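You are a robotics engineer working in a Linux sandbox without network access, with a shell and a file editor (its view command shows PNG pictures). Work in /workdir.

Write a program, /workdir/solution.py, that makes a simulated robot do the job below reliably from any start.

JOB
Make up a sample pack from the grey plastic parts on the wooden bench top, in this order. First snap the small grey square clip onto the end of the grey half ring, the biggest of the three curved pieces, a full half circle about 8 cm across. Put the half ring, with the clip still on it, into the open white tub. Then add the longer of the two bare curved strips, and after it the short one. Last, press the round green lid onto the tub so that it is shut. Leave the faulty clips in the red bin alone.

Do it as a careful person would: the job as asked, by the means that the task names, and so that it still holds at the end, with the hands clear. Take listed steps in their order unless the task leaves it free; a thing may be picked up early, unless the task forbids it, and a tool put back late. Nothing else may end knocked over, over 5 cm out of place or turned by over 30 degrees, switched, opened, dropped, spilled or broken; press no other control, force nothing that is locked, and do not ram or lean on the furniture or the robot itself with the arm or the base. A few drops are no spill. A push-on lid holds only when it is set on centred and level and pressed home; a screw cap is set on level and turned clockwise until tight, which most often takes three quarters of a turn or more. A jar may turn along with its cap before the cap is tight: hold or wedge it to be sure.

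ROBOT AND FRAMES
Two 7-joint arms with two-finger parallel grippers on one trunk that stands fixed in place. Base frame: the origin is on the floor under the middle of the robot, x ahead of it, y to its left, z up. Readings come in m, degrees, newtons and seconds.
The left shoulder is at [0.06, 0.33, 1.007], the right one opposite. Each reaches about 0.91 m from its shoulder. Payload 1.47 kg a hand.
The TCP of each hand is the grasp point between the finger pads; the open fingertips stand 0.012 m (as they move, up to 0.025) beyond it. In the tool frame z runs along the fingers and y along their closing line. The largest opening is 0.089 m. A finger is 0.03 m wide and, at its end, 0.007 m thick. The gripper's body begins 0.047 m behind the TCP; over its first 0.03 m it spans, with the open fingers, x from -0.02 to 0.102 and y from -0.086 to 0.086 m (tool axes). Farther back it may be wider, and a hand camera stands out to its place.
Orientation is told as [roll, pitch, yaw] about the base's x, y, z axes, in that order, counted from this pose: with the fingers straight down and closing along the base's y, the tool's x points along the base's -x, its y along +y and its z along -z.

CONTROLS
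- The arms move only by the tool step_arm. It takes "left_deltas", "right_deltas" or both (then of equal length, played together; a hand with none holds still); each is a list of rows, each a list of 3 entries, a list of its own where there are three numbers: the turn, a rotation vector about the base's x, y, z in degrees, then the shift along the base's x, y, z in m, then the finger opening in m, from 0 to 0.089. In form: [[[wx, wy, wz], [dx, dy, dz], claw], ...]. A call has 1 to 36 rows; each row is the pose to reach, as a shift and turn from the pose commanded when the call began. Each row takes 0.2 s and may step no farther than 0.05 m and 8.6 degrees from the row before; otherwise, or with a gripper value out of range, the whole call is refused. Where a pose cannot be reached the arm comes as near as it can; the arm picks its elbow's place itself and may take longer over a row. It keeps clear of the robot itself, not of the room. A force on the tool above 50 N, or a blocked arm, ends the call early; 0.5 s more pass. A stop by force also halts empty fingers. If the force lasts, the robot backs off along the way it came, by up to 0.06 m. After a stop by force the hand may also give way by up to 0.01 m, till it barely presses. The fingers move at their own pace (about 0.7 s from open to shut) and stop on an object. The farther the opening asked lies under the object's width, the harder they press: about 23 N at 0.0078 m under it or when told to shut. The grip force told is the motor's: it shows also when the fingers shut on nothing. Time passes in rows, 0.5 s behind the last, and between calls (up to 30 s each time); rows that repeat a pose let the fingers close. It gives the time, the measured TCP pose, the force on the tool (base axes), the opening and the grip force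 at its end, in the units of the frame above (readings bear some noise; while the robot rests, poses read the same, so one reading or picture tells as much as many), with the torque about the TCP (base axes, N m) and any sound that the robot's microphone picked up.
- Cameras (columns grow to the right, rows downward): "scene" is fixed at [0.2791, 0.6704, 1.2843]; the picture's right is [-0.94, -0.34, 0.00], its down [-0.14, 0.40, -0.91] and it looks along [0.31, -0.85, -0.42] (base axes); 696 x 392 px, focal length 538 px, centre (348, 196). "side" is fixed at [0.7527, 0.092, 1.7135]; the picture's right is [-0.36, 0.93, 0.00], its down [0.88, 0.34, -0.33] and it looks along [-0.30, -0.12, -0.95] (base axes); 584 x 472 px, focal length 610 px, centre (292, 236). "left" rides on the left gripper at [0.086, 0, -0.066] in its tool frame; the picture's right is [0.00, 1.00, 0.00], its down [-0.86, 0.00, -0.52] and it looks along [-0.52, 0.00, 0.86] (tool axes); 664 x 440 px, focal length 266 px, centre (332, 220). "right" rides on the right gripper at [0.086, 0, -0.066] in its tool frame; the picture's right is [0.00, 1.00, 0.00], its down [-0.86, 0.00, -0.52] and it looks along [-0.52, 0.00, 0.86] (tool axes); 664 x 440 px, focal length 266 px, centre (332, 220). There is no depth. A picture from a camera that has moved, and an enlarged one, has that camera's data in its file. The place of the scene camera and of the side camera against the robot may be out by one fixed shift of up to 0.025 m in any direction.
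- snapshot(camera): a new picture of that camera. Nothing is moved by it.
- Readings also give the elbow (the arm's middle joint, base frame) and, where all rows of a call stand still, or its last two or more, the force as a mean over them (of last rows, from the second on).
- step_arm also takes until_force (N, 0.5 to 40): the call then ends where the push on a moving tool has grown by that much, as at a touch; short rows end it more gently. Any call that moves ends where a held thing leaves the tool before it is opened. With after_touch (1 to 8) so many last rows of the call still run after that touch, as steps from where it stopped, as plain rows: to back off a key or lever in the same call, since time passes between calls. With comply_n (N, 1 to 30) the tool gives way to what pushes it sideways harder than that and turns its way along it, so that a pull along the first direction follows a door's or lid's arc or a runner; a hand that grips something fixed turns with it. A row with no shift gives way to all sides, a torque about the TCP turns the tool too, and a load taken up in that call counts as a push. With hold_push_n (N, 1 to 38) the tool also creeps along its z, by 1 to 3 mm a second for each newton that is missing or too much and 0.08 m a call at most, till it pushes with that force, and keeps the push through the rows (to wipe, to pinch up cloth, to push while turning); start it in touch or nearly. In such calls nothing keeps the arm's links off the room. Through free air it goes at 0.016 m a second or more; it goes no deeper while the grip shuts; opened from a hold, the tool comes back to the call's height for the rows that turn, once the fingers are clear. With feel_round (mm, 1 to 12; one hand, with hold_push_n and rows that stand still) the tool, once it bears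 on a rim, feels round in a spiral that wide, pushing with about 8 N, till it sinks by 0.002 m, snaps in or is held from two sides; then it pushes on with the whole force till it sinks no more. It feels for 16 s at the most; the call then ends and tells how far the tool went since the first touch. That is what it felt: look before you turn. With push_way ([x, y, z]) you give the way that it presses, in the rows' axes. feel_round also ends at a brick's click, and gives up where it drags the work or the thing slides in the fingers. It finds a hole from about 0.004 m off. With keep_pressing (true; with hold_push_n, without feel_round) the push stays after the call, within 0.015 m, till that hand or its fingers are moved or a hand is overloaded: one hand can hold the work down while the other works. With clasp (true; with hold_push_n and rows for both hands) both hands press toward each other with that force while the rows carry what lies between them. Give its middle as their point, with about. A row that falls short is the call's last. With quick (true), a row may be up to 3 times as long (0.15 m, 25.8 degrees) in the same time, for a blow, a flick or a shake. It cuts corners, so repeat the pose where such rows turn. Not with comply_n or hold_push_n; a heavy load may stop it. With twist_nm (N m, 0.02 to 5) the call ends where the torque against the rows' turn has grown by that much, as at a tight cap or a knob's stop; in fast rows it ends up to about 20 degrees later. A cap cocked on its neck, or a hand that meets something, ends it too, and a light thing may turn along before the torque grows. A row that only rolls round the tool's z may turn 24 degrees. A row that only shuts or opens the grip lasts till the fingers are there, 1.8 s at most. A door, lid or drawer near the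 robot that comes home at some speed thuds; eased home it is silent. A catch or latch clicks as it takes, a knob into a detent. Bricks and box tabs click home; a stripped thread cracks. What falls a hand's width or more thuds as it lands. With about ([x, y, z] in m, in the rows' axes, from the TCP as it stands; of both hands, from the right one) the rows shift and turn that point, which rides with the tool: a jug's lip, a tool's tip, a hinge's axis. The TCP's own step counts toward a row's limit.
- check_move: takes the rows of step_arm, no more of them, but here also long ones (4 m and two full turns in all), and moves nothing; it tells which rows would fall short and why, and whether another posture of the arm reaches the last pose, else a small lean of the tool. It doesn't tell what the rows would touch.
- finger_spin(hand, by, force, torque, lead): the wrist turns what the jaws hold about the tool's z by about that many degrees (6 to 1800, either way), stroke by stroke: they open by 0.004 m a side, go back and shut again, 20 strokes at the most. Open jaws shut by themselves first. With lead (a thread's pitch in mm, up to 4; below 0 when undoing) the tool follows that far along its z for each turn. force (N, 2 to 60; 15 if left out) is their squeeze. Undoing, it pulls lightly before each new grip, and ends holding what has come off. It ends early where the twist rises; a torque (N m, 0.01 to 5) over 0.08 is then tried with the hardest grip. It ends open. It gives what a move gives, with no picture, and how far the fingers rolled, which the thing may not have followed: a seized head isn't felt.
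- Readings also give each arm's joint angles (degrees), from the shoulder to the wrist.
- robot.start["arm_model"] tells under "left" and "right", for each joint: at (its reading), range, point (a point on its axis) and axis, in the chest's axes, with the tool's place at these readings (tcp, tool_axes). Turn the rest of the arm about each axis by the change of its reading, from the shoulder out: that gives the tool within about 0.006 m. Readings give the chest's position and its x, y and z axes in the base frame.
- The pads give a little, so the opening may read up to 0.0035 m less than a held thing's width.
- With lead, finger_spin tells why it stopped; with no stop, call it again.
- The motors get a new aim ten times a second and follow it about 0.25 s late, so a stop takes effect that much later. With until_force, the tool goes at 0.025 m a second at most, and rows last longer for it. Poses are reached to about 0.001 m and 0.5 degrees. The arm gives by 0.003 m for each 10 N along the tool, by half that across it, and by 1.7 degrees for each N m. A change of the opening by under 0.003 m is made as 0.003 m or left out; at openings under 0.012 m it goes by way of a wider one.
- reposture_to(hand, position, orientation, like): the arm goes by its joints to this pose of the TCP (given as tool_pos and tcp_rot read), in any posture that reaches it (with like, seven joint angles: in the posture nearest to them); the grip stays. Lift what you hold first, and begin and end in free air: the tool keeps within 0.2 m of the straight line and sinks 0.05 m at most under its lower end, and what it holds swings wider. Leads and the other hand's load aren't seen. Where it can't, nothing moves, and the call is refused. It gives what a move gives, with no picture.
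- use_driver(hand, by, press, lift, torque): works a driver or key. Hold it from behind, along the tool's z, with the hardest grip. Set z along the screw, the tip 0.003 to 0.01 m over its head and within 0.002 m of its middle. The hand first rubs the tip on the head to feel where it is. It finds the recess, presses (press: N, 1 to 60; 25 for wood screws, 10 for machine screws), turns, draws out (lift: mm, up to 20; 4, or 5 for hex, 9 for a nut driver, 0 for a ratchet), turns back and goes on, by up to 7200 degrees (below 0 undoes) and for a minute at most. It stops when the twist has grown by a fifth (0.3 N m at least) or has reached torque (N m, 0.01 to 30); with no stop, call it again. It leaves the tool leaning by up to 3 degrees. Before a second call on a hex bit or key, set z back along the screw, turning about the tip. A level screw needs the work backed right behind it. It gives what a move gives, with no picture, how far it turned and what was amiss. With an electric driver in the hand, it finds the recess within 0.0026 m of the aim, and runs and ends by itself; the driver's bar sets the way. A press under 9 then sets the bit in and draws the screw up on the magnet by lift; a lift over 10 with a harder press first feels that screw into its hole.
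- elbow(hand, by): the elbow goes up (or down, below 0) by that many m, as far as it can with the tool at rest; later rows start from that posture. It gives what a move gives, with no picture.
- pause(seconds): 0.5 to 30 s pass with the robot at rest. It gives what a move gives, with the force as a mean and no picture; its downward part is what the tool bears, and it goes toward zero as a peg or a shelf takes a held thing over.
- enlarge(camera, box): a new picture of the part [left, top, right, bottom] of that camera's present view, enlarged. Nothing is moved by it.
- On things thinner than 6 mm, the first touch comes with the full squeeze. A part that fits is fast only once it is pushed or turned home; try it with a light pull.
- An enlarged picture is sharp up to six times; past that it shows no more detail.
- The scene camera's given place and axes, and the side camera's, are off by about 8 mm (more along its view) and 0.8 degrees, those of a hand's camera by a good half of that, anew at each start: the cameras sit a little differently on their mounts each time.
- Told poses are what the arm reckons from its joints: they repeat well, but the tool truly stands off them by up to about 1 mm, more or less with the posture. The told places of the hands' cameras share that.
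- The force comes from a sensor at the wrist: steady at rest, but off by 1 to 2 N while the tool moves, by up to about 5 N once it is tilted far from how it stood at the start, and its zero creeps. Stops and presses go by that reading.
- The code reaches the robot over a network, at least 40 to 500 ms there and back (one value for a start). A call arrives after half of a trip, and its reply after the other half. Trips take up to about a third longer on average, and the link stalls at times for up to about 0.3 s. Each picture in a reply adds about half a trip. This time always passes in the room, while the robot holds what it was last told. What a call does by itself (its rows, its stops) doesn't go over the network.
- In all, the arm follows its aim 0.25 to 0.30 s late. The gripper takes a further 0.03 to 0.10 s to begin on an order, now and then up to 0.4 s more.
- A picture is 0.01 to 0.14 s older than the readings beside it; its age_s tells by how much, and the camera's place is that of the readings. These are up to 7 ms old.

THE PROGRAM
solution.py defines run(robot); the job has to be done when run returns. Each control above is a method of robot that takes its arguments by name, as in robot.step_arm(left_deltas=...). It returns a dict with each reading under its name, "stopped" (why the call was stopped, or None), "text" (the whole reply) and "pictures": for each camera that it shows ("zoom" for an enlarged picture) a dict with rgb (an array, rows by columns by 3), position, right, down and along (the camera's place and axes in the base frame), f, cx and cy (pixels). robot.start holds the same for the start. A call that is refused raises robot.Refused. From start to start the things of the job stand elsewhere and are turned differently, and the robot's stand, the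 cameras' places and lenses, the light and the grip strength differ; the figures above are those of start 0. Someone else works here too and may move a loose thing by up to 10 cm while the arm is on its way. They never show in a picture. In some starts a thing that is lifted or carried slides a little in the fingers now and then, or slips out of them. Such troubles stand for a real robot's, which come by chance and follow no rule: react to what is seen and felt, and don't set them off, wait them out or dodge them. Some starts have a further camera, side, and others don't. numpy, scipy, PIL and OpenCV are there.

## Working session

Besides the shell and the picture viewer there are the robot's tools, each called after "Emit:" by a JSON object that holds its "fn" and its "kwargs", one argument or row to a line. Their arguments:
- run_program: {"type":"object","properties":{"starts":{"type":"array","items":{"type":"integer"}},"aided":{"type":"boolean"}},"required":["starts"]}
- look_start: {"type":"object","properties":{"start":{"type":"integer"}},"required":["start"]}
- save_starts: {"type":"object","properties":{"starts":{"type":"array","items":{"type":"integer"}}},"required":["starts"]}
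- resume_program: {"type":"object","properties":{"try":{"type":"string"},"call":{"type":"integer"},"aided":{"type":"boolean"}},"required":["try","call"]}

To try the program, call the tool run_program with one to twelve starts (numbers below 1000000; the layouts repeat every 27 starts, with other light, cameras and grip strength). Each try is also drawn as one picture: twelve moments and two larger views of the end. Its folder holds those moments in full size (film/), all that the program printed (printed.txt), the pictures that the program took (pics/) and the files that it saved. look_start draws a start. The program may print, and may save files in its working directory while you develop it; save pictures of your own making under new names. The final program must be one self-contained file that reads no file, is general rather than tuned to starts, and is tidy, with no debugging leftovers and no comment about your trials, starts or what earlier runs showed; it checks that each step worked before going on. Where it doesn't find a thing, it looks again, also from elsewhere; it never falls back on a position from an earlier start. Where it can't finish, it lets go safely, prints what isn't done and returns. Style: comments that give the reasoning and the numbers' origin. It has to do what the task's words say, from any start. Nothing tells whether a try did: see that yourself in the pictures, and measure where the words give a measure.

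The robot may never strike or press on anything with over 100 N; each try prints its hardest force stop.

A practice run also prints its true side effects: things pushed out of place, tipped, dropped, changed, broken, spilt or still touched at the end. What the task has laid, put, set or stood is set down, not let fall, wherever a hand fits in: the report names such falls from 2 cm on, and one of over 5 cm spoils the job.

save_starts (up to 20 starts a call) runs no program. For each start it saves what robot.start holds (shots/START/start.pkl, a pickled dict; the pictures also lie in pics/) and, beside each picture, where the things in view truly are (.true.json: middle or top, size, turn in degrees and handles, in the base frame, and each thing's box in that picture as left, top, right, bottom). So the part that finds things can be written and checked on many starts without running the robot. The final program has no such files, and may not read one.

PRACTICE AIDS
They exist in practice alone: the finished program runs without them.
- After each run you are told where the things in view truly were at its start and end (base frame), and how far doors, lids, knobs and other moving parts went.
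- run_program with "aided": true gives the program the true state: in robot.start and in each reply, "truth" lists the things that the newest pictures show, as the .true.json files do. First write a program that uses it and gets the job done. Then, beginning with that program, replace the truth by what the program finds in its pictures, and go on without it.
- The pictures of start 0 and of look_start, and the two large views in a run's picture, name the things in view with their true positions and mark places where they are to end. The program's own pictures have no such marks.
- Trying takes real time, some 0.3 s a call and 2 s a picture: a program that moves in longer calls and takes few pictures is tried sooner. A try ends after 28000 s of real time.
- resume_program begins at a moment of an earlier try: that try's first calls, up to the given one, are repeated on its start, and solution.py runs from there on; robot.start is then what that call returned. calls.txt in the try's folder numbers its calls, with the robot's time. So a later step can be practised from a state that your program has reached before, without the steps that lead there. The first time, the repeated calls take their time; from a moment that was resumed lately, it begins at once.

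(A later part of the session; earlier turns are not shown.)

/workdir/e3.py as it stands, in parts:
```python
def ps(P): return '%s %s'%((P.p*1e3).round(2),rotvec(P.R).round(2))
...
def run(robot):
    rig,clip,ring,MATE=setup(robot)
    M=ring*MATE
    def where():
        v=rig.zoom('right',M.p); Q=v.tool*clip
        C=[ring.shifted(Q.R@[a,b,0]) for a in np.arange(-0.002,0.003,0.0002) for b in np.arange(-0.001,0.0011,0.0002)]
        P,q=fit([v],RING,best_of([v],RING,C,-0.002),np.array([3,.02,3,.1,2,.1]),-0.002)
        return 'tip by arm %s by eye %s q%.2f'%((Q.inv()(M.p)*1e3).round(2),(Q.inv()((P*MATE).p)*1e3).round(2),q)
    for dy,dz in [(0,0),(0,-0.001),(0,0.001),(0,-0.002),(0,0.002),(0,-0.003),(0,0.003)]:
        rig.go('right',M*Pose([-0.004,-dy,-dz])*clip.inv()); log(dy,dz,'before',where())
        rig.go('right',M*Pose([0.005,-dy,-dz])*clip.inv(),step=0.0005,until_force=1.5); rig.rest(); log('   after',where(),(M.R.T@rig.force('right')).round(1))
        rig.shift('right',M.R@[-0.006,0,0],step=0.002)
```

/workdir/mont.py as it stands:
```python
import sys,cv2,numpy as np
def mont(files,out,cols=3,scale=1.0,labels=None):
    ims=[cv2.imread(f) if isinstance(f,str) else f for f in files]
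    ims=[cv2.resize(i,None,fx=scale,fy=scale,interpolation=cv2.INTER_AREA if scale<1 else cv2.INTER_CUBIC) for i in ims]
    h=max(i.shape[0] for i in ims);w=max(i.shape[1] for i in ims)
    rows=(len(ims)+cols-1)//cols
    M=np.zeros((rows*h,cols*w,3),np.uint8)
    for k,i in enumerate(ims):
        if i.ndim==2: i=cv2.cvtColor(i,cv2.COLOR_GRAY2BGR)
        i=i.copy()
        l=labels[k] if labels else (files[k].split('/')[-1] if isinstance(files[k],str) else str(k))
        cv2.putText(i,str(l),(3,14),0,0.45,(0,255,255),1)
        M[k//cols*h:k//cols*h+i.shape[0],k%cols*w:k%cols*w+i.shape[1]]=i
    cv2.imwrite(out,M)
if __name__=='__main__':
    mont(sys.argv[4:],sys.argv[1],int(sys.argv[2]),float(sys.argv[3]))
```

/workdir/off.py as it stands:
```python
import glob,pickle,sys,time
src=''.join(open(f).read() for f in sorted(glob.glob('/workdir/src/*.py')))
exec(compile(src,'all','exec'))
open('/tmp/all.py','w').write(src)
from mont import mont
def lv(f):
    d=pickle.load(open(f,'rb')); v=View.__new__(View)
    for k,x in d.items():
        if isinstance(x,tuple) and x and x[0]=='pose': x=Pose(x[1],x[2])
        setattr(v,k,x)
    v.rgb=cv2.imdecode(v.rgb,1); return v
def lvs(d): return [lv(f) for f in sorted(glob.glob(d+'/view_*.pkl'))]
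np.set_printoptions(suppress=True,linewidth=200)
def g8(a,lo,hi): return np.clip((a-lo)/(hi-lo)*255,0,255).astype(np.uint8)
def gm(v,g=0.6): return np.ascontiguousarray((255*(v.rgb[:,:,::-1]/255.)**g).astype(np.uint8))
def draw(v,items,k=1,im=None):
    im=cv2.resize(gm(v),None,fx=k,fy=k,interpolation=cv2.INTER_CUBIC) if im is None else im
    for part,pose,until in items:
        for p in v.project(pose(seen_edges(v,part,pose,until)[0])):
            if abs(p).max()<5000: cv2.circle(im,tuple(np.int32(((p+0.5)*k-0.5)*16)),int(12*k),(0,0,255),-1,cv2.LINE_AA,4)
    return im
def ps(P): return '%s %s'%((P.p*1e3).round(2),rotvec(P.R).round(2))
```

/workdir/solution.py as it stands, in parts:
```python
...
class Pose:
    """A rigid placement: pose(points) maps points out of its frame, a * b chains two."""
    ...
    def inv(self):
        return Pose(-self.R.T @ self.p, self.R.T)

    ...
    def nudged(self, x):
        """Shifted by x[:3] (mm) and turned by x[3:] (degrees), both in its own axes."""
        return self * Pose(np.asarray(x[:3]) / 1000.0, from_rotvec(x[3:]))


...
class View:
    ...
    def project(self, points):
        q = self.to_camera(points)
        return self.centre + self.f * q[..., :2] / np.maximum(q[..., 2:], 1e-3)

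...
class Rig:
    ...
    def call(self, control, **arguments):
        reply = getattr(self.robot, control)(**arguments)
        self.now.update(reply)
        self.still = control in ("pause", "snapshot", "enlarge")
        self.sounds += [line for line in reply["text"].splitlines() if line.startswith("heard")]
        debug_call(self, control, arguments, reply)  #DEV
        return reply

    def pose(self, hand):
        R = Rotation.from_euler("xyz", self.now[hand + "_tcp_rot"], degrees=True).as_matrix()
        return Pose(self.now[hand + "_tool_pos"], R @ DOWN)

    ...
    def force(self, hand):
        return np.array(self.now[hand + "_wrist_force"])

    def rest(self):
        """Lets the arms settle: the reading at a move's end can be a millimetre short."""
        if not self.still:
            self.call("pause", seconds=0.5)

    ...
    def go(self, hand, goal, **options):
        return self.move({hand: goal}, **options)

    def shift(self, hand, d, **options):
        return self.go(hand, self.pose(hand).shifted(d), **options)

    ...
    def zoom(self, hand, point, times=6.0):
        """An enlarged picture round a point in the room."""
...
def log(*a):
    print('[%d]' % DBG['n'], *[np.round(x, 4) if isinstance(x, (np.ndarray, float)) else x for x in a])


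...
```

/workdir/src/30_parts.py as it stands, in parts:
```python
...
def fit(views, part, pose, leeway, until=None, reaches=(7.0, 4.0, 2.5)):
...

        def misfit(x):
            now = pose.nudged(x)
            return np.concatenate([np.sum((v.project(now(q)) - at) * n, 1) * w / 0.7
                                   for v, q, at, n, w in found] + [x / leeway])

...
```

Emit:
{"fn": "resume_program", "kwargs": {
  "try": "012_start1",
  "call": 56
}}

```text
start 1: the program ran to its end; ended at 148 s after 58 calls; force stops 0; side effects: half ring is still touched; clip is still touched; picture: runs/013_start1/film.png
truly, at the start (base frame, m): half ring middle [0.662, 0.145, 0.824], turned -103.0 degrees; packing tub middle [0.842, -0.281, 0.858], turned -58.0 degrees; long curved strip middle [0.647, 0.215, 0.824], turned -168.0 degrees; short curved strip middle [0.556, 0.021, 0.824], turned -154.0 degrees; tub lid middle [0.54, -0.22, 0.824], turned 180.0 degrees; rubber stamp middle [0.518, 0.34, 0.859], turned -85.0 degrees; gauge block middle [0.548, -0.37, 0.83], turned -90.0 degrees; grey clip middle [0.63, -0.047, 0.822], turned 180.0 degrees
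truly, at the end (base frame, m): half ring middle [0.533, 0.051, 0.876], turned -90.0 degrees; packing tub middle [0.842, -0.281, 0.858], turned -58.0 degrees; long curved strip middle [0.647, 0.215, 0.824], turned -168.0 degrees; short curved strip middle [0.556, 0.021, 0.824], turned -154.0 degrees; grey clip middle [0.566, 0.032, 0.897], turned -90.0 degrees; tub lid middle [0.54, -0.22, 0.824], turned 180.0 degrees; blue sorting bin middle [0.848, -0.03, 0.857], turned -90.0 degrees; yellow sorting bin middle [0.848, 0.1, 0.857], turned -90.0 degrees; rubber stamp middle [0.518, 0.34, 0.859], turned -85.0 degrees; half-moulded clip middle [0.831, 0.221, 0.826], turned -80.0 degrees; red reject bin middle [0.848, 0.23, 0.857], turned -90.0 degrees; gauge block middle [0.548, -0.37, 0.83], turned -90.0 degrees; ink pad middle [0.548, 0.46, 0.828], turned -90.0 degrees
truly, parts that move: left packing bench drawer slides from 0 (shut) to 365 (open) mm: 0 at the start, 0 to 0 on the way, 0 at the end; red peak marker slides from 0 (shut) to 25 (open) mm: 0 at the start, 0 to 0 on the way, 0 at the end; pull tester fork slides from 0 (shut) to 25 (open) mm: -0 at the start, -0 to -0 on the way, -0 at the end; right packing bench drawer slides from 0 (shut) to 365 (open) mm: 0 at the start, 0 to 0 on the way, 0 at the end; desk lamp switch slides from 0 (shut) to 2 (open) mm: -0 at the start, -0 to -0 on the way, -0 at the end; bottom second parts cabinet drawer slides from 0 (shut) to 125 (open) mm: 0 at the start, 0 to 0 on the way, 0 at the end; bottom third parts cabinet drawer slides from 0 (shut) to 125 (open) mm: 0 at the start, 0 to 0 on the way, 0 at the end; bottom left parts cabinet drawer slides from 0 (shut) to 125 (open) mm: 0 at the start, 0 to 0 on the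 way, 0 at the end
6, 7.8, 7.8] F[-0.1, 0.1, -0.3] op0.0144/28 q[-27, 53, 66, 94, -3, 50, -160]  
[33] 0 -0.002 before tip by arm [ 3.67 -0.25 -1.5 ] by eye [ 4.41  0.91 -1.49] q1.00
   #34 t116 step_ {'until_force': 1.5} r [0.5793, 0.0139, 0.9166] [44.6, 7.8, 7.7] F[0.7, 0.4, 0.0] op0.0144/28 q[-28, 53, 66, 95, -3, 49, -160] STOP stopped in row 15 (right hand): the force on the tool changed by as much as was asked; the commanded pose now  
[36]    after tip by arm [-1.65 -0.05 -2.15] by eye [-0.02  1.36 -2.14] q1.00 [-0.2 -0.4 -0.2]
   #37 t118 step_  r [0.5853, 0.015, 0.9166] [44.6, 7.8, 7.7] F[-0.3, 0.2, 0.2] op0.0144/28 q[-27, 53, 66, 94, -3, 50, -160]  
   #38 t119 step_  r [0.5837, 0.0176, 0.9123] [44.6, 7.8, 7.8] F[0.2, 0.0, 0.2] op0.0144/28 q[-27, 54, 66, 94, -3, 49, -160]  
[40] 0 0.002 before tip by arm [ 4.04 -0.13  2.1 ] by eye [5.66 1.28 2.1 ] q1.00
   #41 t125 step_ {'until_force': 1.5} r [0.5777, 0.0168, 0.9131] [44.7, 7.8, 7.8] F[0.6, 0.3, 0.6] op0.0144/28 q[-28, 53, 66, 96, -3, 48, -160] STOP stopped in row 17 (right hand): the force on the tool changed by as much as was asked; the commanded pose now  
[43]    after tip by arm [-2.1   0.5   1.89] by eye [-0.1   1.75  1.89] q1.00 [-0.5  0.   0.2]
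   #44 t128 step_  r [0.5841, 0.0176, 0.9127] [44.6, 7.8, 7.7] F[-0.2, 0.4, 0.2] op0.0144/28 q[-27, 54, 66, 94, -3, 49, -160]  
   #45 t129 step_  r [0.5848, 0.0139, 0.917] [44.6, 7.7, 8.2] F[-0.3, 0.0, -0.1] op0.0144/28 q[-28, 53, 66, 93, -3, 50, -160]  
[47] 0 -0.003 before tip by arm [ 3.46 -0.08 -2.99] by eye [ 5.7   1.35 -2.99] q1.00
   #48 t135 step_ {'until_force': 1.5} r [0.5766, 0.0123, 0.9182] [44.6, 7.8, 7.7] F[0.1, 0.0, 0.5] op0.0144/28 q[-29, 52, 67, 96, -3, 49, -160]  
[50]    after tip by arm [-4.61 -0.15 -3.81] by eye [-2.68  1.31 -3.81] q0.96 [-0.  -0.3  0.4]
   #51 t138 step_  r [0.5824, 0.0135, 0.9175] [44.7, 7.8, 7.8] F[0.1, 0.0, 0.1] op0.0144/28 q[-28, 53, 66, 94, -3, 50, -160]  
   #52 t139 step_  r [0.584, 0.0176, 0.9118] [44.6, 7.5, 7.7] F[0.6, 0.5, 0.5] op0.0144/28 q[-27, 54, 66, 94, -4, 49, -160]  
[54] 0 0.003 before tip by arm [ 4.24 -0.46  3.16] by eye [6.38 0.75 3.16] q0.64
   #55 t145 step_ {'until_force': 1.5} r [0.5747, 0.0169, 0.9129] [44.5, 8.1, 7.7] F[0.2, 0.5, -0.1] op0.0144/28 q[-28, 53, 66, 96, -3, 48, -159]  
[57]    after tip by arm [-5.34 -0.38  3.39] by eye [-3.3  -0.89  3.4 ] q0.43 [-0.4 -0.4 -0.4]
   #58 t148 step_  r [0.5807, 0.0178, 0.9121] [44.5, 8.1, 7.6] F[0.1, 0.2, 0.2] op0.0144/28 q[-27, 53, 66, 95, -3, 49, -159]
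```

```bash
cd /workdir; grep "^\[" runs/013_start1/printed.txt; python - <<'E'
from off import *
V=lvs('runs/013_start1')
mont([v.rgb[:,:,::-1] for v in V],'v/a.png',5,0.5,[v.n for v in V])
E
```

```text
[2] clip [17.91 -0.08 22.68] [-0.08 -0.19 -0.11] 0.9787
[3] ring [20.14 -4.77 22.24] [ -1.62  -0.07 -37.92] 0.9773
[9] tail [-0.61 -4.69  0.43] [ 0.25 -0.6  11.03] 0.9286
[12] 0 0 before tip by arm [ 4.33 -0.29  0.17] by eye [ 4.2  -0.27  0.17] q1.00
[15]    after tip by arm [-5.03 -0.62 -0.13] by eye [-3.08 -0.19 -0.13] q0.71 [ 0.1 -0.3 -0.2]
[19] 0 -0.001 before tip by arm [ 3.4   0.36 -1.31] by eye [ 3.26  0.67 -1.31] q1.00
[22]    after tip by arm [-4.3  -0.76 -0.55] by eye [-1.5  -0.13 -0.55] q1.00 [-0.5 -0.5 -0.1]
[26] 0 0.001 before tip by arm [4.23 0.14 1.49] by eye [4.69 0.75 1.49] q1.00
[29]    after tip by arm [-0.92  0.27  0.59] by eye [-0.61  1.32  0.6 ] q1.00 [-0.5 -0.4 -0.4]
[33] 0 -0.002 before tip by arm [ 3.67 -0.25 -1.5 ] by eye [ 4.41  0.91 -1.49] q1.00
[36]    after tip by arm [-1.65 -0.05 -2.15] by eye [-0.02  1.36 -2.14] q1.00 [-0.2 -0.4 -0.2]
[40] 0 0.002 before tip by arm [ 4.04 -0.13  2.1 ] by eye [5.66 1.28 2.1 ] q1.00
[43]    after tip by arm [-2.1   0.5   1.89] by eye [-0.1   1.75  1.89] q1.00 [-0.5  0.   0.2]
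[47] 0 -0.003 before tip by arm [ 3.46 -0.08 -2.99] by eye [ 5.7   1.35 -2.99] q1.00
[50]    after tip by arm [-4.61 -0.15 -3.81] by eye [-2.68  1.31 -3.81] q0.96 [-0.  -0.3  0.4]
[54] 0 0.003 before tip by arm [ 4.24 -0.46  3.16] by eye [6.38 0.75 3.16] q0.64
[57]    after tip by arm [-5.34 -0.38  3.39] by eye [-3.3  -0.89  3.4 ] q0.43 [-0.4 -0.4 -0.4]
```

View /workdir/v/a.png

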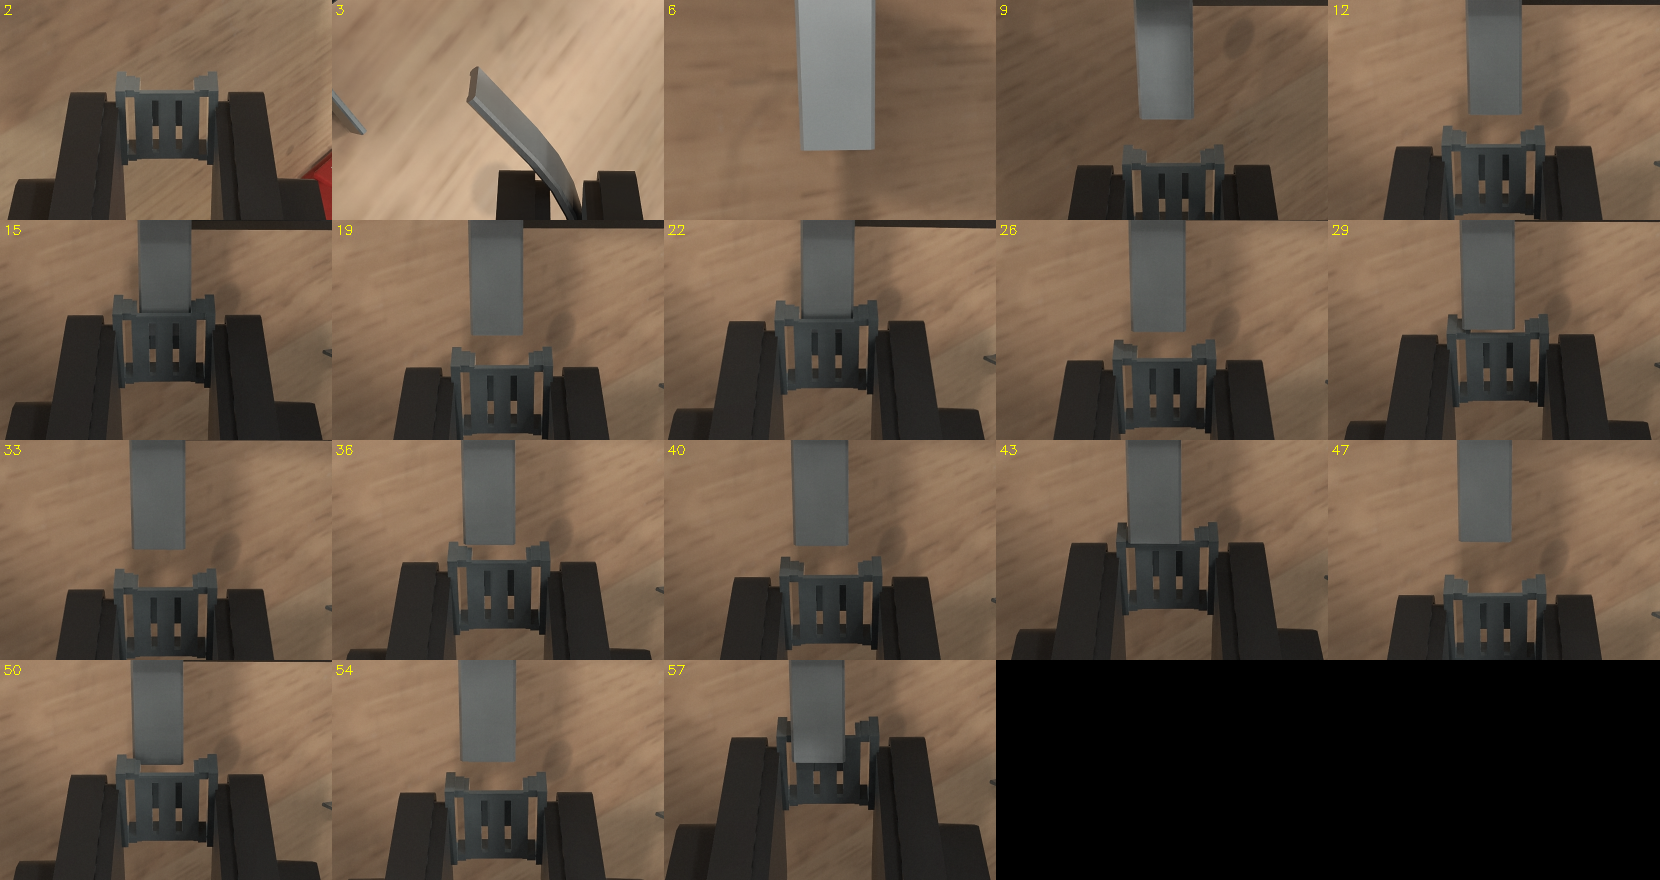

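```bash
cd /workdir; python - <<'E'
s=open('src/30_parts.py').read()
a=s.index('        def misfit(x):')
s=s[:a]+'''        def gaps(x):
            now = pose.nudged(x)
            return np.concatenate([np.sum((v.project(now(q)) - at) * n, 1) for v, q, at, n, _ in found])

        def misfit(x):
            # Stray edges lose their pull beyond a few pixels; the leeway never does.
            return np.append(weights * np.arctan(gaps(x) * 2.5 / reach) * reach / 2.5, x / leeway)

        weights = np.concatenate([f[-1] for f in found])
        x = least_squares(misfit, x).x
    return pose.nudged(x), float(np.mean((weights > 0.3) & (np.abs(gaps(x)) < 1.5)))
'''
open('src/30_parts.py','w').write(s)
s=open('e3.py').read()
s=s[:s.index('    for dy,dz in')]+'''    for dy,dz in [(0,-0.0003)]:
        rig.go('right',M*Pose([-0.003,-dy,-dz])*clip.inv()); log(dy,dz,'before',where())
        L0=rig.pose('left')
        for d,f in ((3,2),(6,3),(9,4),(12,5),(14,6),(16,8),(18,10),(20,10)):
            rig.go('right',M*Pose([d/1000,-dy,-dz])*clip.inv(),step=0.001,until_force=f); rig.rest()
            Q=M.inv()*rig.pose('right')*clip
            log(d,ps(Q),'left',(M.R.T@(rig.pose('left').p-L0.p)*1e3).round(1),(M.R.T@rig.force('right')).round(1),(M.R.T@rig.force('left')).round(1),rig.sounds); rig.zoom('right',(M*Q).p)
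            if rig.sounds: break
'''
open('e3.py','w').write(s)
E
cat src/*.py e3.py > solution.py
cat > show.py <<'E'
from off import *
d=sorted(glob.glob('runs/%s*'%sys.argv[1]))[0]
V=lvs(d); a=sys.argv[2:]
if a and ':' in a[0]: V=V[slice(*[int(x) if x else None for x in a[0].split(':')])]
elif a: V=[v for v in V if str(v.n) in a[0].split(',')]
cols=int(a[1]) if len(a)>1 else 4
mont([gm(v,0.7) for v in V],'v/a.png',cols,min(1,2.4/cols),[v.n for v in V])
E
```

```text
(no output)
```

Emit:
{"fn": "resume_program", "kwargs": {
  "try": "012_start1",
  "call": 56
}}

```text
start 1: the program ran to its end; ended at 108 s after 36 calls; force stops 0; side effects: half ring is still touched; clip is still touched; picture: runs/014_start1/film.png
truly, at the start (base frame, m): half ring middle [0.662, 0.145, 0.824], turned -103.0 degrees; packing tub middle [0.842, -0.281, 0.858], turned -58.0 degrees; long curved strip middle [0.647, 0.215, 0.824], turned -168.0 degrees; short curved strip middle [0.556, 0.021, 0.824], turned -154.0 degrees; tub lid middle [0.54, -0.22, 0.824], turned 180.0 degrees; rubber stamp middle [0.518, 0.34, 0.859], turned -85.0 degrees; gauge block middle [0.548, -0.37, 0.83], turned -90.0 degrees; grey clip middle [0.63, -0.047, 0.822], turned 180.0 degrees
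truly, at the end (base frame, m): half ring middle [0.53, 0.054, 0.875], turned -86.0 degrees; packing tub middle [0.842, -0.281, 0.858], turned -58.0 degrees; long curved strip middle [0.647, 0.215, 0.824], turned -168.0 degrees; short curved strip middle [0.556, 0.021, 0.824], turned -154.0 degrees; grey clip middle [0.544, 0.031, 0.902], turned -89.0 degrees; tub lid middle [0.54, -0.22, 0.824], turned 180.0 degrees; rubber stamp middle [0.518, 0.34, 0.859], turned -85.0 degrees; blue sorting bin middle [0.848, -0.03, 0.857], turned -90.0 degrees; yellow sorting bin middle [0.848, 0.1, 0.857], turned -90.0 degrees; half-moulded clip middle [0.831, 0.221, 0.826], turned -80.0 degrees; red reject bin middle [0.848, 0.23, 0.857], turned -90.0 degrees; gauge block middle [0.548, -0.37, 0.83], turned -90.0 degrees; ink pad middle [0.548, 0.46, 0.828], turned -90.0 degrees
truly, parts that move: bottom second parts cabinet drawer slides from 0 (shut) to 125 (open) mm: 0 at the start, 0 to 0 on the way, 0 at the end; bottom left parts cabinet drawer slides from 0 (shut) to 125 (open) mm: 0 at the start, 0 to 0 on the way, 0 at the end; bottom third parts cabinet drawer slides from 0 (shut) to 125 (open) mm: 0 at the start, 0 to 0 on the way, 0 at the end
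 0.08] 0.8036
   #10 t80 step_  r [0.5801, 0.0131, 0.9182] [44.3, 0.1, 0.2] F[0.3, 0.7, 0.3] op0.0144/28 q[-33, 47, 68, 108, -3, 32, -158]  
[12] 0 -0.0003 before tip by arm [ 3.82  0.64 -0.11] by eye [ 3.87  0.59 -0.11] q1.00
   #13 t83 step_ {'until_force': 2} r [0.576, 0.012, 0.9177] [44.3, -0.4, 0.2] F[1.2, -0.1, 0.2] op0.0144/27 q[-34, 46, 69, 109, -3, 31, -158] STOP stopped in row 7 (right hand): the force on the tool changed by as much as was asked; the commanded pose now l 
[14] 3 [0.43 0.39 0.63] [-0.11  0.12  0.09] left [0.5 0.3 0.3] [-0.8  0.2  0.3] [ 0.9 -0.2  0.1] []
   #16 t86 step_ {'until_force': 3} r [0.5712, 0.0125, 0.9173] [44.2, -0.5, 0.1] F[1.4, -0.4, -0.4] op0.0144/28 q[-34, 46, 69, 110, -3, 30, -158]  
[17] 6 [ 5.48  0.42 -0.03] [-0.11  0.26  0.08] left [1.3 0.4 0.5] [-2.6  0.4 -0.2] [ 3.  -1.2  0.4] []
   #19 t89 step_ {'until_force': 4} r [0.5698, 0.0114, 0.9177] [44.2, -0.3, 0.2] F[5.5, -0.7, -1.7] op0.0144/28 q[-35, 46, 69, 110, -3, 31, -158]  
[20] 9 [6.76 0.87 1.02] [-0.01  0.05  0.02] left [2.6 0.9 1.4] [-5.5  1.6 -0.8] [ 5.9 -2.6  1.5] []
   #22 t93 step_ {'until_force': 5} r [0.5678, 0.0108, 0.9178] [44.1, -0.6, -0.3] F[9.2, -1.2, -2.9] op0.0144/28 q[-35, 45, 70, 111, -3, 30, -158]  
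[23] 12 [8.67 1.51 1.22] [ 0.1   0.54 -0.06] left [4.6 1.1 1.4] [-9.1  3.  -1.2] [ 9.7 -3.6  1.3] []
   #25 t96 step_ {'until_force': 6} r [0.5653, 0.0101, 0.9178] [43.8, -0.5, -0.1] F[13.5, -2.6, -4.3] op0.0144/28 q[-36, 45, 70, 112, -3, 30, -158]  
[26] 14 [11.02  1.77  1.84] [ 0.39  0.4  -0.06] left [6.6 2.  2. ] [-13.5   4.9  -1.3] [13.8 -5.7  1.6] []
   #28 t99 step_ {'until_force': 8} r [0.5634, 0.0098, 0.9175] [44.2, -0.5, -0.3] F[17.0, -3.5, -5.5] op0.0144/28 q[-36, 45, 70, 113, -3, 29, -158]  
[29] 16 [12.87  2.05  1.87] [-0.    0.54 -0.2 ] left [8.1 2.  1.8] [-17.    6.4  -1.4] [16.8 -7.3  1.3] []
   #31 t103 step_ {'until_force': 10} r [0.5617, 0.0107, 0.9175] [43.9, -0.6, 0.0] F[20.7, -5.7, -6.3] op0.0144/28 q[-36, 45, 70, 113, -3, 29, -158]  
[32] 18 [14.73  1.81  1.22] [0.29 0.4  0.08] left [9.8 2.2 1.3] [-20.5   8.6  -0.5] [20.6 -9.1  0.4] []
   #34 t106 step_ {'until_force': 10} r [0.5507, 0.0156, 0.9183] [44.3, 0.1, 1.1] F[1.1, 0.1, -0.5] op0.0144/28 q[-37, 45, 71, 114, -3, 30, -158] STOP stopped in row 6 (right hand): the force on the tool changed by as much as was asked; the commanded pose now l ['heard: snap']
[35] 20 [26.05 -2.76 -0.99] [-0.11 -1.22  0.32] left [5.9 0.2 0. ] [-0.2 -0.2 -0.1] [ 0.8 -0.4  0.2] ['heard: snap']
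```

```bash
cd /workdir; grep "^\[" runs/014_start1/printed.txt; python show.py 014 4: 4
```

```text
[2] clip [17.91 -0.08 22.67] [ 0.01 -0.21  0.  ] 1.0
[3] ring [20.2  -4.77 22.15] [-1.500e+00 -1.000e-02 -3.786e+01] 0.9773
[9] tail [-0.94 -2.31  0.19] [ 0.19 -0.57  0.08] 0.8036
[12] 0 -0.0003 before tip by arm [ 3.82  0.64 -0.11] by eye [ 3.87  0.59 -0.11] q1.00
[14] 3 [0.43 0.39 0.63] [-0.11  0.12  0.09] left [0.5 0.3 0.3] [-0.8  0.2  0.3] [ 0.9 -0.2  0.1] []
[17] 6 [ 5.48  0.42 -0.03] [-0.11  0.26  0.08] left [1.3 0.4 0.5] [-2.6  0.4 -0.2] [ 3.  -1.2  0.4] []
[20] 9 [6.76 0.87 1.02] [-0.01  0.05  0.02] left [2.6 0.9 1.4] [-5.5  1.6 -0.8] [ 5.9 -2.6  1.5] []
[23] 12 [8.67 1.51 1.22] [ 0.1   0.54 -0.06] left [4.6 1.1 1.4] [-9.1  3.  -1.2] [ 9.7 -3.6  1.3] []
[26] 14 [11.02  1.77  1.84] [ 0.39  0.4  -0.06] left [6.6 2.  2. ] [-13.5   4.9  -1.3] [13.8 -5.7  1.6] []
[29] 16 [12.87  2.05  1.87] [-0.    0.54 -0.2 ] left [8.1 2.  1.8] [-17.    6.4  -1.4] [16.8 -7.3  1.3] []
[32] 18 [14.73  1.81  1.22] [0.29 0.4  0.08] left [9.8 2.2 1.3] [-20.5   8.6  -0.5] [20.6 -9.1  0.4] []
[35] 20 [26.05 -2.76 -0.99] [-0.11 -1.22  0.32] left [5.9 0.2 0. ] [-0.2 -0.2 -0.1] [ 0.8 -0.4  0.2] ['heard: snap']
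```

View /workdir/v/a.png

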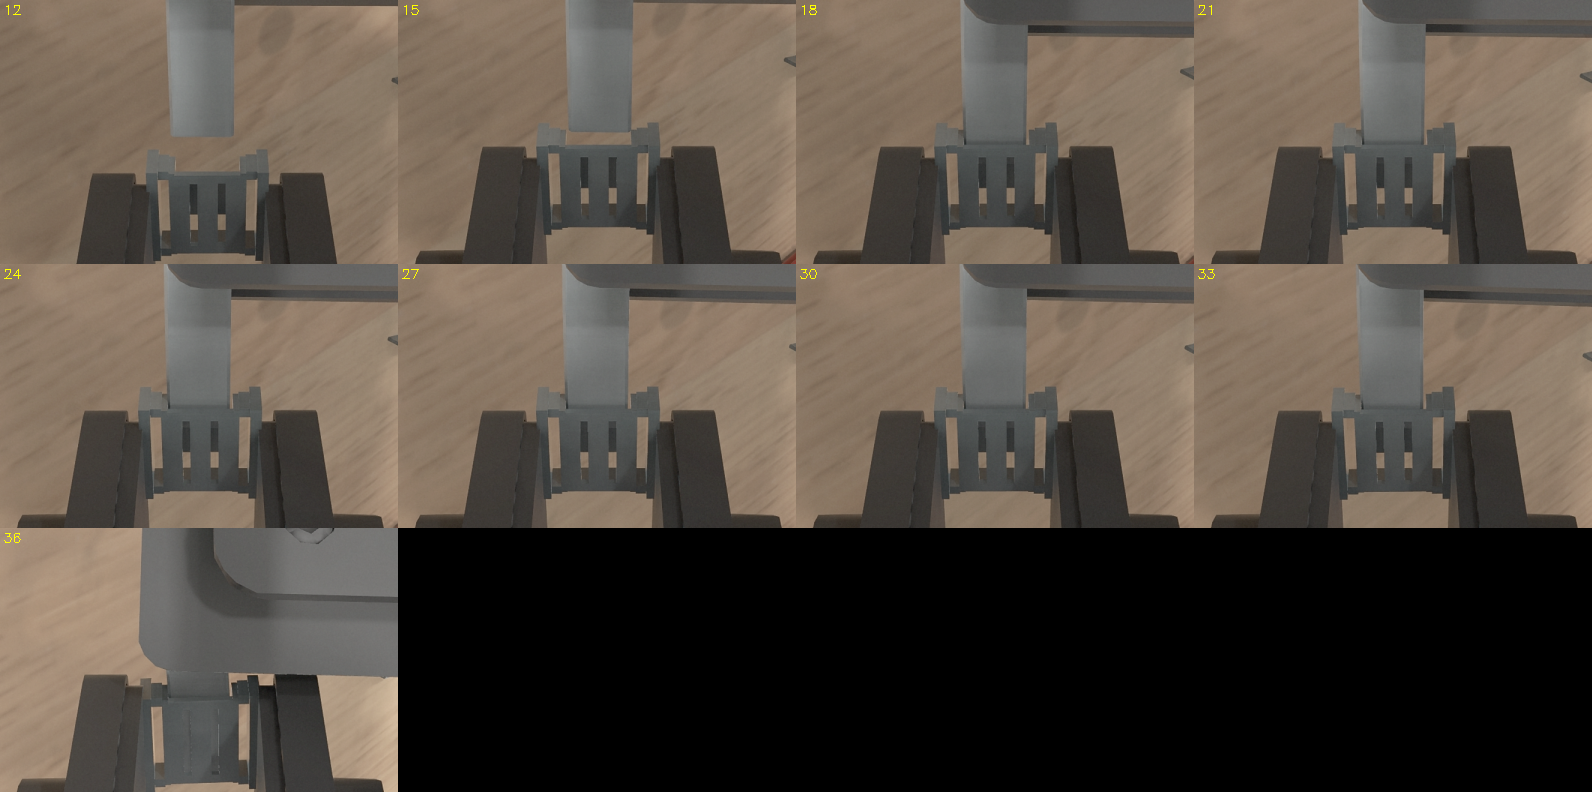

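```bash
cd /workdir; python - <<'E'
s=open('e3.py').read()
s=s[:s.index('    for dy,dz in')]+'''    rig.go('right',M*Pose([-0.003,0,0.0003])*clip.inv()); log('before',where())
    L0=rig.pose('left')
    def rep(t):
        rig.rest(); Q=M.inv()*rig.pose('right')*clip; l=M.R.T@(rig.pose('left').p-L0.p)*1e3
        log(t,ps(Q),'rel',(Q.p*1e3-l).round(1),(M.R.T@rig.force('right')).round(1),rig.sounds); rig.zoom('right',(M*Q).p)
    rig.go('right',M*Pose([0.004,0,0.0003])*clip.inv(),step=0.001,until_force=3); rep('in')
    for dz in (-0.003,0.003):
        rig.go('right',M*Pose([0.003,0,dz])*clip.inv(),step=0.001); rep('side')
        rig.shift('right',M.R@[0.008,0,0],step=0.001,until_force=6); rep('push')
        if rig.sounds: break
    if not rig.sounds:
        rig.go('right',M*Pose([0.004,0,0])*clip.inv(),step=0.001); rep('mid')
        for f in (6,9,12,15,18,21,24):
            rig.call('step_arm',right_deltas=[[[0,0,0],[0,0,0],0]]*8,hold_push_n=f,push_way=M.R[:,0].tolist()); rep('hold %d'%f)
            if rig.sounds: break
'''
open('e3.py','w').write(s)
E
cat src/*.py e3.py > solution.py
```

```text
(no output)
```

Emit:
{"fn": "resume_program", "kwargs": {
  "try": "012_start1",
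  "call": 56
}}

```text
start 1: the program ran to its end; ended at 118 s after 42 calls; force stops 0; side effects: half ring is still touched; clip is still touched; picture: runs/015_start1/film.png
truly, at the start (base frame, m): half ring middle [0.662, 0.145, 0.824], turned -103.0 degrees; packing tub middle [0.842, -0.281, 0.858], turned -58.0 degrees; long curved strip middle [0.647, 0.215, 0.824], turned -168.0 degrees; short curved strip middle [0.556, 0.021, 0.824], turned -154.0 degrees; tub lid middle [0.54, -0.22, 0.824], turned 180.0 degrees; rubber stamp middle [0.518, 0.34, 0.859], turned -85.0 degrees; gauge block middle [0.548, -0.37, 0.83], turned -90.0 degrees; grey clip middle [0.63, -0.047, 0.822], turned 180.0 degrees
truly, at the end (base frame, m): half ring middle [0.528, 0.049, 0.876], turned -90.0 degrees; packing tub middle [0.842, -0.281, 0.858], turned -58.0 degrees; long curved strip middle [0.647, 0.215, 0.824], turned -168.0 degrees; short curved strip middle [0.556, 0.021, 0.824], turned -154.0 degrees; grey clip middle [0.545, 0.025, 0.9], turned -91.0 degrees; tub lid middle [0.54, -0.22, 0.824], turned 180.0 degrees; rubber stamp middle [0.518, 0.34, 0.859], turned -85.0 degrees; blue sorting bin middle [0.848, -0.03, 0.857], turned -90.0 degrees; yellow sorting bin middle [0.848, 0.1, 0.857], turned -90.0 degrees; half-moulded clip middle [0.831, 0.221, 0.826], turned -80.0 degrees; red reject bin middle [0.848, 0.23, 0.857], turned -90.0 degrees; gauge block middle [0.548, -0.37, 0.83], turned -90.0 degrees; ink pad middle [0.548, 0.46, 0.828], turned -90.0 degrees
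truly, parts that move: bottom second parts cabinet drawer slides from 0 (shut) to 125 (open) mm: 0 at the start, 0 to 0 on the way, 0 at the end; bottom left parts cabinet drawer slides from 0 (shut) to 125 (open) mm: 0 at the start, 0 to 0 on the way, 0 at the end; bottom third parts cabinet drawer slides from 0 (shut) to 125 (open) mm: 0 at the start, 0 to 0 on the way, 0 at the end
3 step_ {'until_force': 3} r [0.5724, 0.0124, 0.9181] [43.8, 0.0, -0.4] F[0.8, 0.1, 0.1] op0.0144/28 q[-34, 46, 69, 110, -3, 31, -157]  
[14] in [ 4.14 -0.04  0.63] [0.11 0.01 0.13] rel [4.  0.2 0.4] [-1.3 -0.1  0.1] []
   #16 t86 step_  r [0.5729, 0.0146, 0.916] [43.9, 0.1, -0.2] F[-0.6, -1.8, 2.3] op0.0144/28 q[-33, 46, 68, 109, -3, 31, -157]  
[17] side [ 3.84 -0.15 -1.99] [ 0.01 -0.2   0.07] rel [ 4.2  0.2 -1. ] [ 0.9 -0.1  3.5] []
   #19 t90 step_ {'until_force': 6} r [0.566, 0.0141, 0.9158] [43.9, 0.1, -0.3] F[1.9, -2.0, 3.4] op0.0144/28 q[-35, 45, 69, 111, -3, 30, -157]  
[20] push [10.68  0.24 -2.07] [ 0.01 -0.06  0.06] rel [10.5  0.5 -1.2] [-2.  -0.7  3.9] []
   #22 t94 step_  r [0.5726, 0.0125, 0.9179] [43.9, 0.1, -0.3] F[-1.2, 2.7, -2.0] op0.0144/28 q[-34, 45, 68, 110, -2, 31, -158]  
[23] side [4.06 0.04 0.65] [ 0.01 -0.06  0.06] rel [ 4.3  0.2 -0.3] [ 1.2 -0.5 -3.4] []
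   #25 t98 step_ {'until_force': 6} r [0.566, 0.0115, 0.9179] [43.9, 0.2, -0.8] F[2.6, 2.1, -3.3] op0.0144/28 q[-35, 44, 69, 112, -1, 30, -157]  
[26] push [10.45  0.6   1.23] [ 0.01  0.21 -0.37] rel [ 9.2  0.1 -0.5] [-2.4  0.9 -4. ] []
   #28 t102 step_  r [0.5717, 0.0134, 0.9176] [44.4, 0.4, 0.0] F[-1.1, 1.3, -2.1] op0.0144/29 q[-34, 46, 69, 109, -2, 31, -158]  
[29] mid [ 5.11 -0.67 -0.07] [-0.39 -0.41  0.14] rel [ 5.6 -0.  -0.3] [ 0.9  0.8 -2.3] []
   #31 t105 step_ {'hold_push_n': 6, 'push_way': [-1.0, 0.009, -0.001]} r [0.5628, 0.0119, 0.9177] [44.2, -0.1, -0.5] F[4.8, 0.8, -4.3] op0.0144/28 q[-36, 45, 70, 112, -2, 29, -158]  
[32] hold 6 [13.65  0.55  0.76] [-0.29  0.22  0.06] rel [11.2  0.2 -0.5] [-4.7  2.4 -3.7] []
   #34 t109 step_ {'hold_push_n': 9, 'push_way': [-1.0, 0.009, -0.001]} r [0.5603, 0.0106, 0.9173] [44.2, -0.3, -0.9] F[8.2, 0.5, -5.0] op0.0144/28 q[-36, 44, 70, 114, -1, 28, -158]  
[35] hold 9 [16.07  1.66  1.33] [-0.29  0.64 -0.09] rel [11.3  0.1 -0.2] [-8.1  3.1 -4. ] []
   #37 t113 step_ {'hold_push_n': 12, 'push_way': [-1.0, 0.009, -0.001]} r [0.5574, 0.0092, 0.9174] [44.1, -0.6, -1.1] F[11.9, 0.2, -5.9] op0.0144/28 q[-37, 44, 71, 114, -1, 28, -158]  
[38] hold 12 [18.81  2.72  2.14] [-0.09  1.   -0.03] rel [12.   0.2 -0.3] [-11.8   3.9  -4.5] []
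   #40 t116 step_ {'hold_push_n': 15, 'push_way': [-1.0, 0.009, -0.001]} r [0.5553, 0.0085, 0.9174] [44.0, -0.8, -1.3] F[14.3, 0.1, -6.8] op0.0144/28 q[-37, 43, 71, 115, -1, 27, -157]  ['heard: snap']
[41] hold 15 [20.59  3.31  2.63] [-0.09  1.28 -0.03] rel [12.7  0.3 -0.3] [-14.3   4.6  -5.1] ['heard: snap']
```

```bash
cd /workdir; grep "^\[" runs/015_start1/printed.txt; python show.py 015 4: 4
```

```text
[2] clip [17.91 -0.08 22.67] [ 0.01 -0.21  0.  ] 1.0
[3] ring [20.2  -4.77 22.15] [-1.510e+00 -2.000e-02 -3.786e+01] 0.9773
[9] tail [-0.81 -2.15  0.46] [-0.09  0.11 -0.09] 0.625
[12] before tip by arm [3.43 0.58 0.1 ] by eye [3.53 0.53 0.1 ] q1.00
[14] in [ 4.14 -0.04  0.63] [0.11 0.01 0.13] rel [4.  0.2 0.4] [-1.3 -0.1  0.1] []
[17] side [ 3.84 -0.15 -1.99] [ 0.01 -0.2   0.07] rel [ 4.2  0.2 -1. ] [ 0.9 -0.1  3.5] []
[20] push [10.68  0.24 -2.07] [ 0.01 -0.06  0.06] rel [10.5  0.5 -1.2] [-2.  -0.7  3.9] []
[23] side [4.06 0.04 0.65] [ 0.01 -0.06  0.06] rel [ 4.3  0.2 -0.3] [ 1.2 -0.5 -3.4] []
[26] push [10.45  0.6   1.23] [ 0.01  0.21 -0.37] rel [ 9.2  0.1 -0.5] [-2.4  0.9 -4. ] []
[29] mid [ 5.11 -0.67 -0.07] [-0.39 -0.41  0.14] rel [ 5.6 -0.  -0.3] [ 0.9  0.8 -2.3] []
[32] hold 6 [13.65  0.55  0.76] [-0.29  0.22  0.06] rel [11.2  0.2 -0.5] [-4.7  2.4 -3.7] []
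[35] hold 9 [16.07  1.66  1.33] [-0.29  0.64 -0.09] rel [11.3  0.1 -0.2] [-8.1  3.1 -4. ] []
[38] hold 12 [18.81  2.72  2.14] [-0.09  1.   -0.03] rel [12.   0.2 -0.3] [-11.8   3.9  -4.5] []
[41] hold 15 [20.59  3.31  2.63] [-0.09  1.28 -0.03] rel [12.7  0.3 -0.3] [-14.3   4.6  -5.1] ['heard: snap']
```

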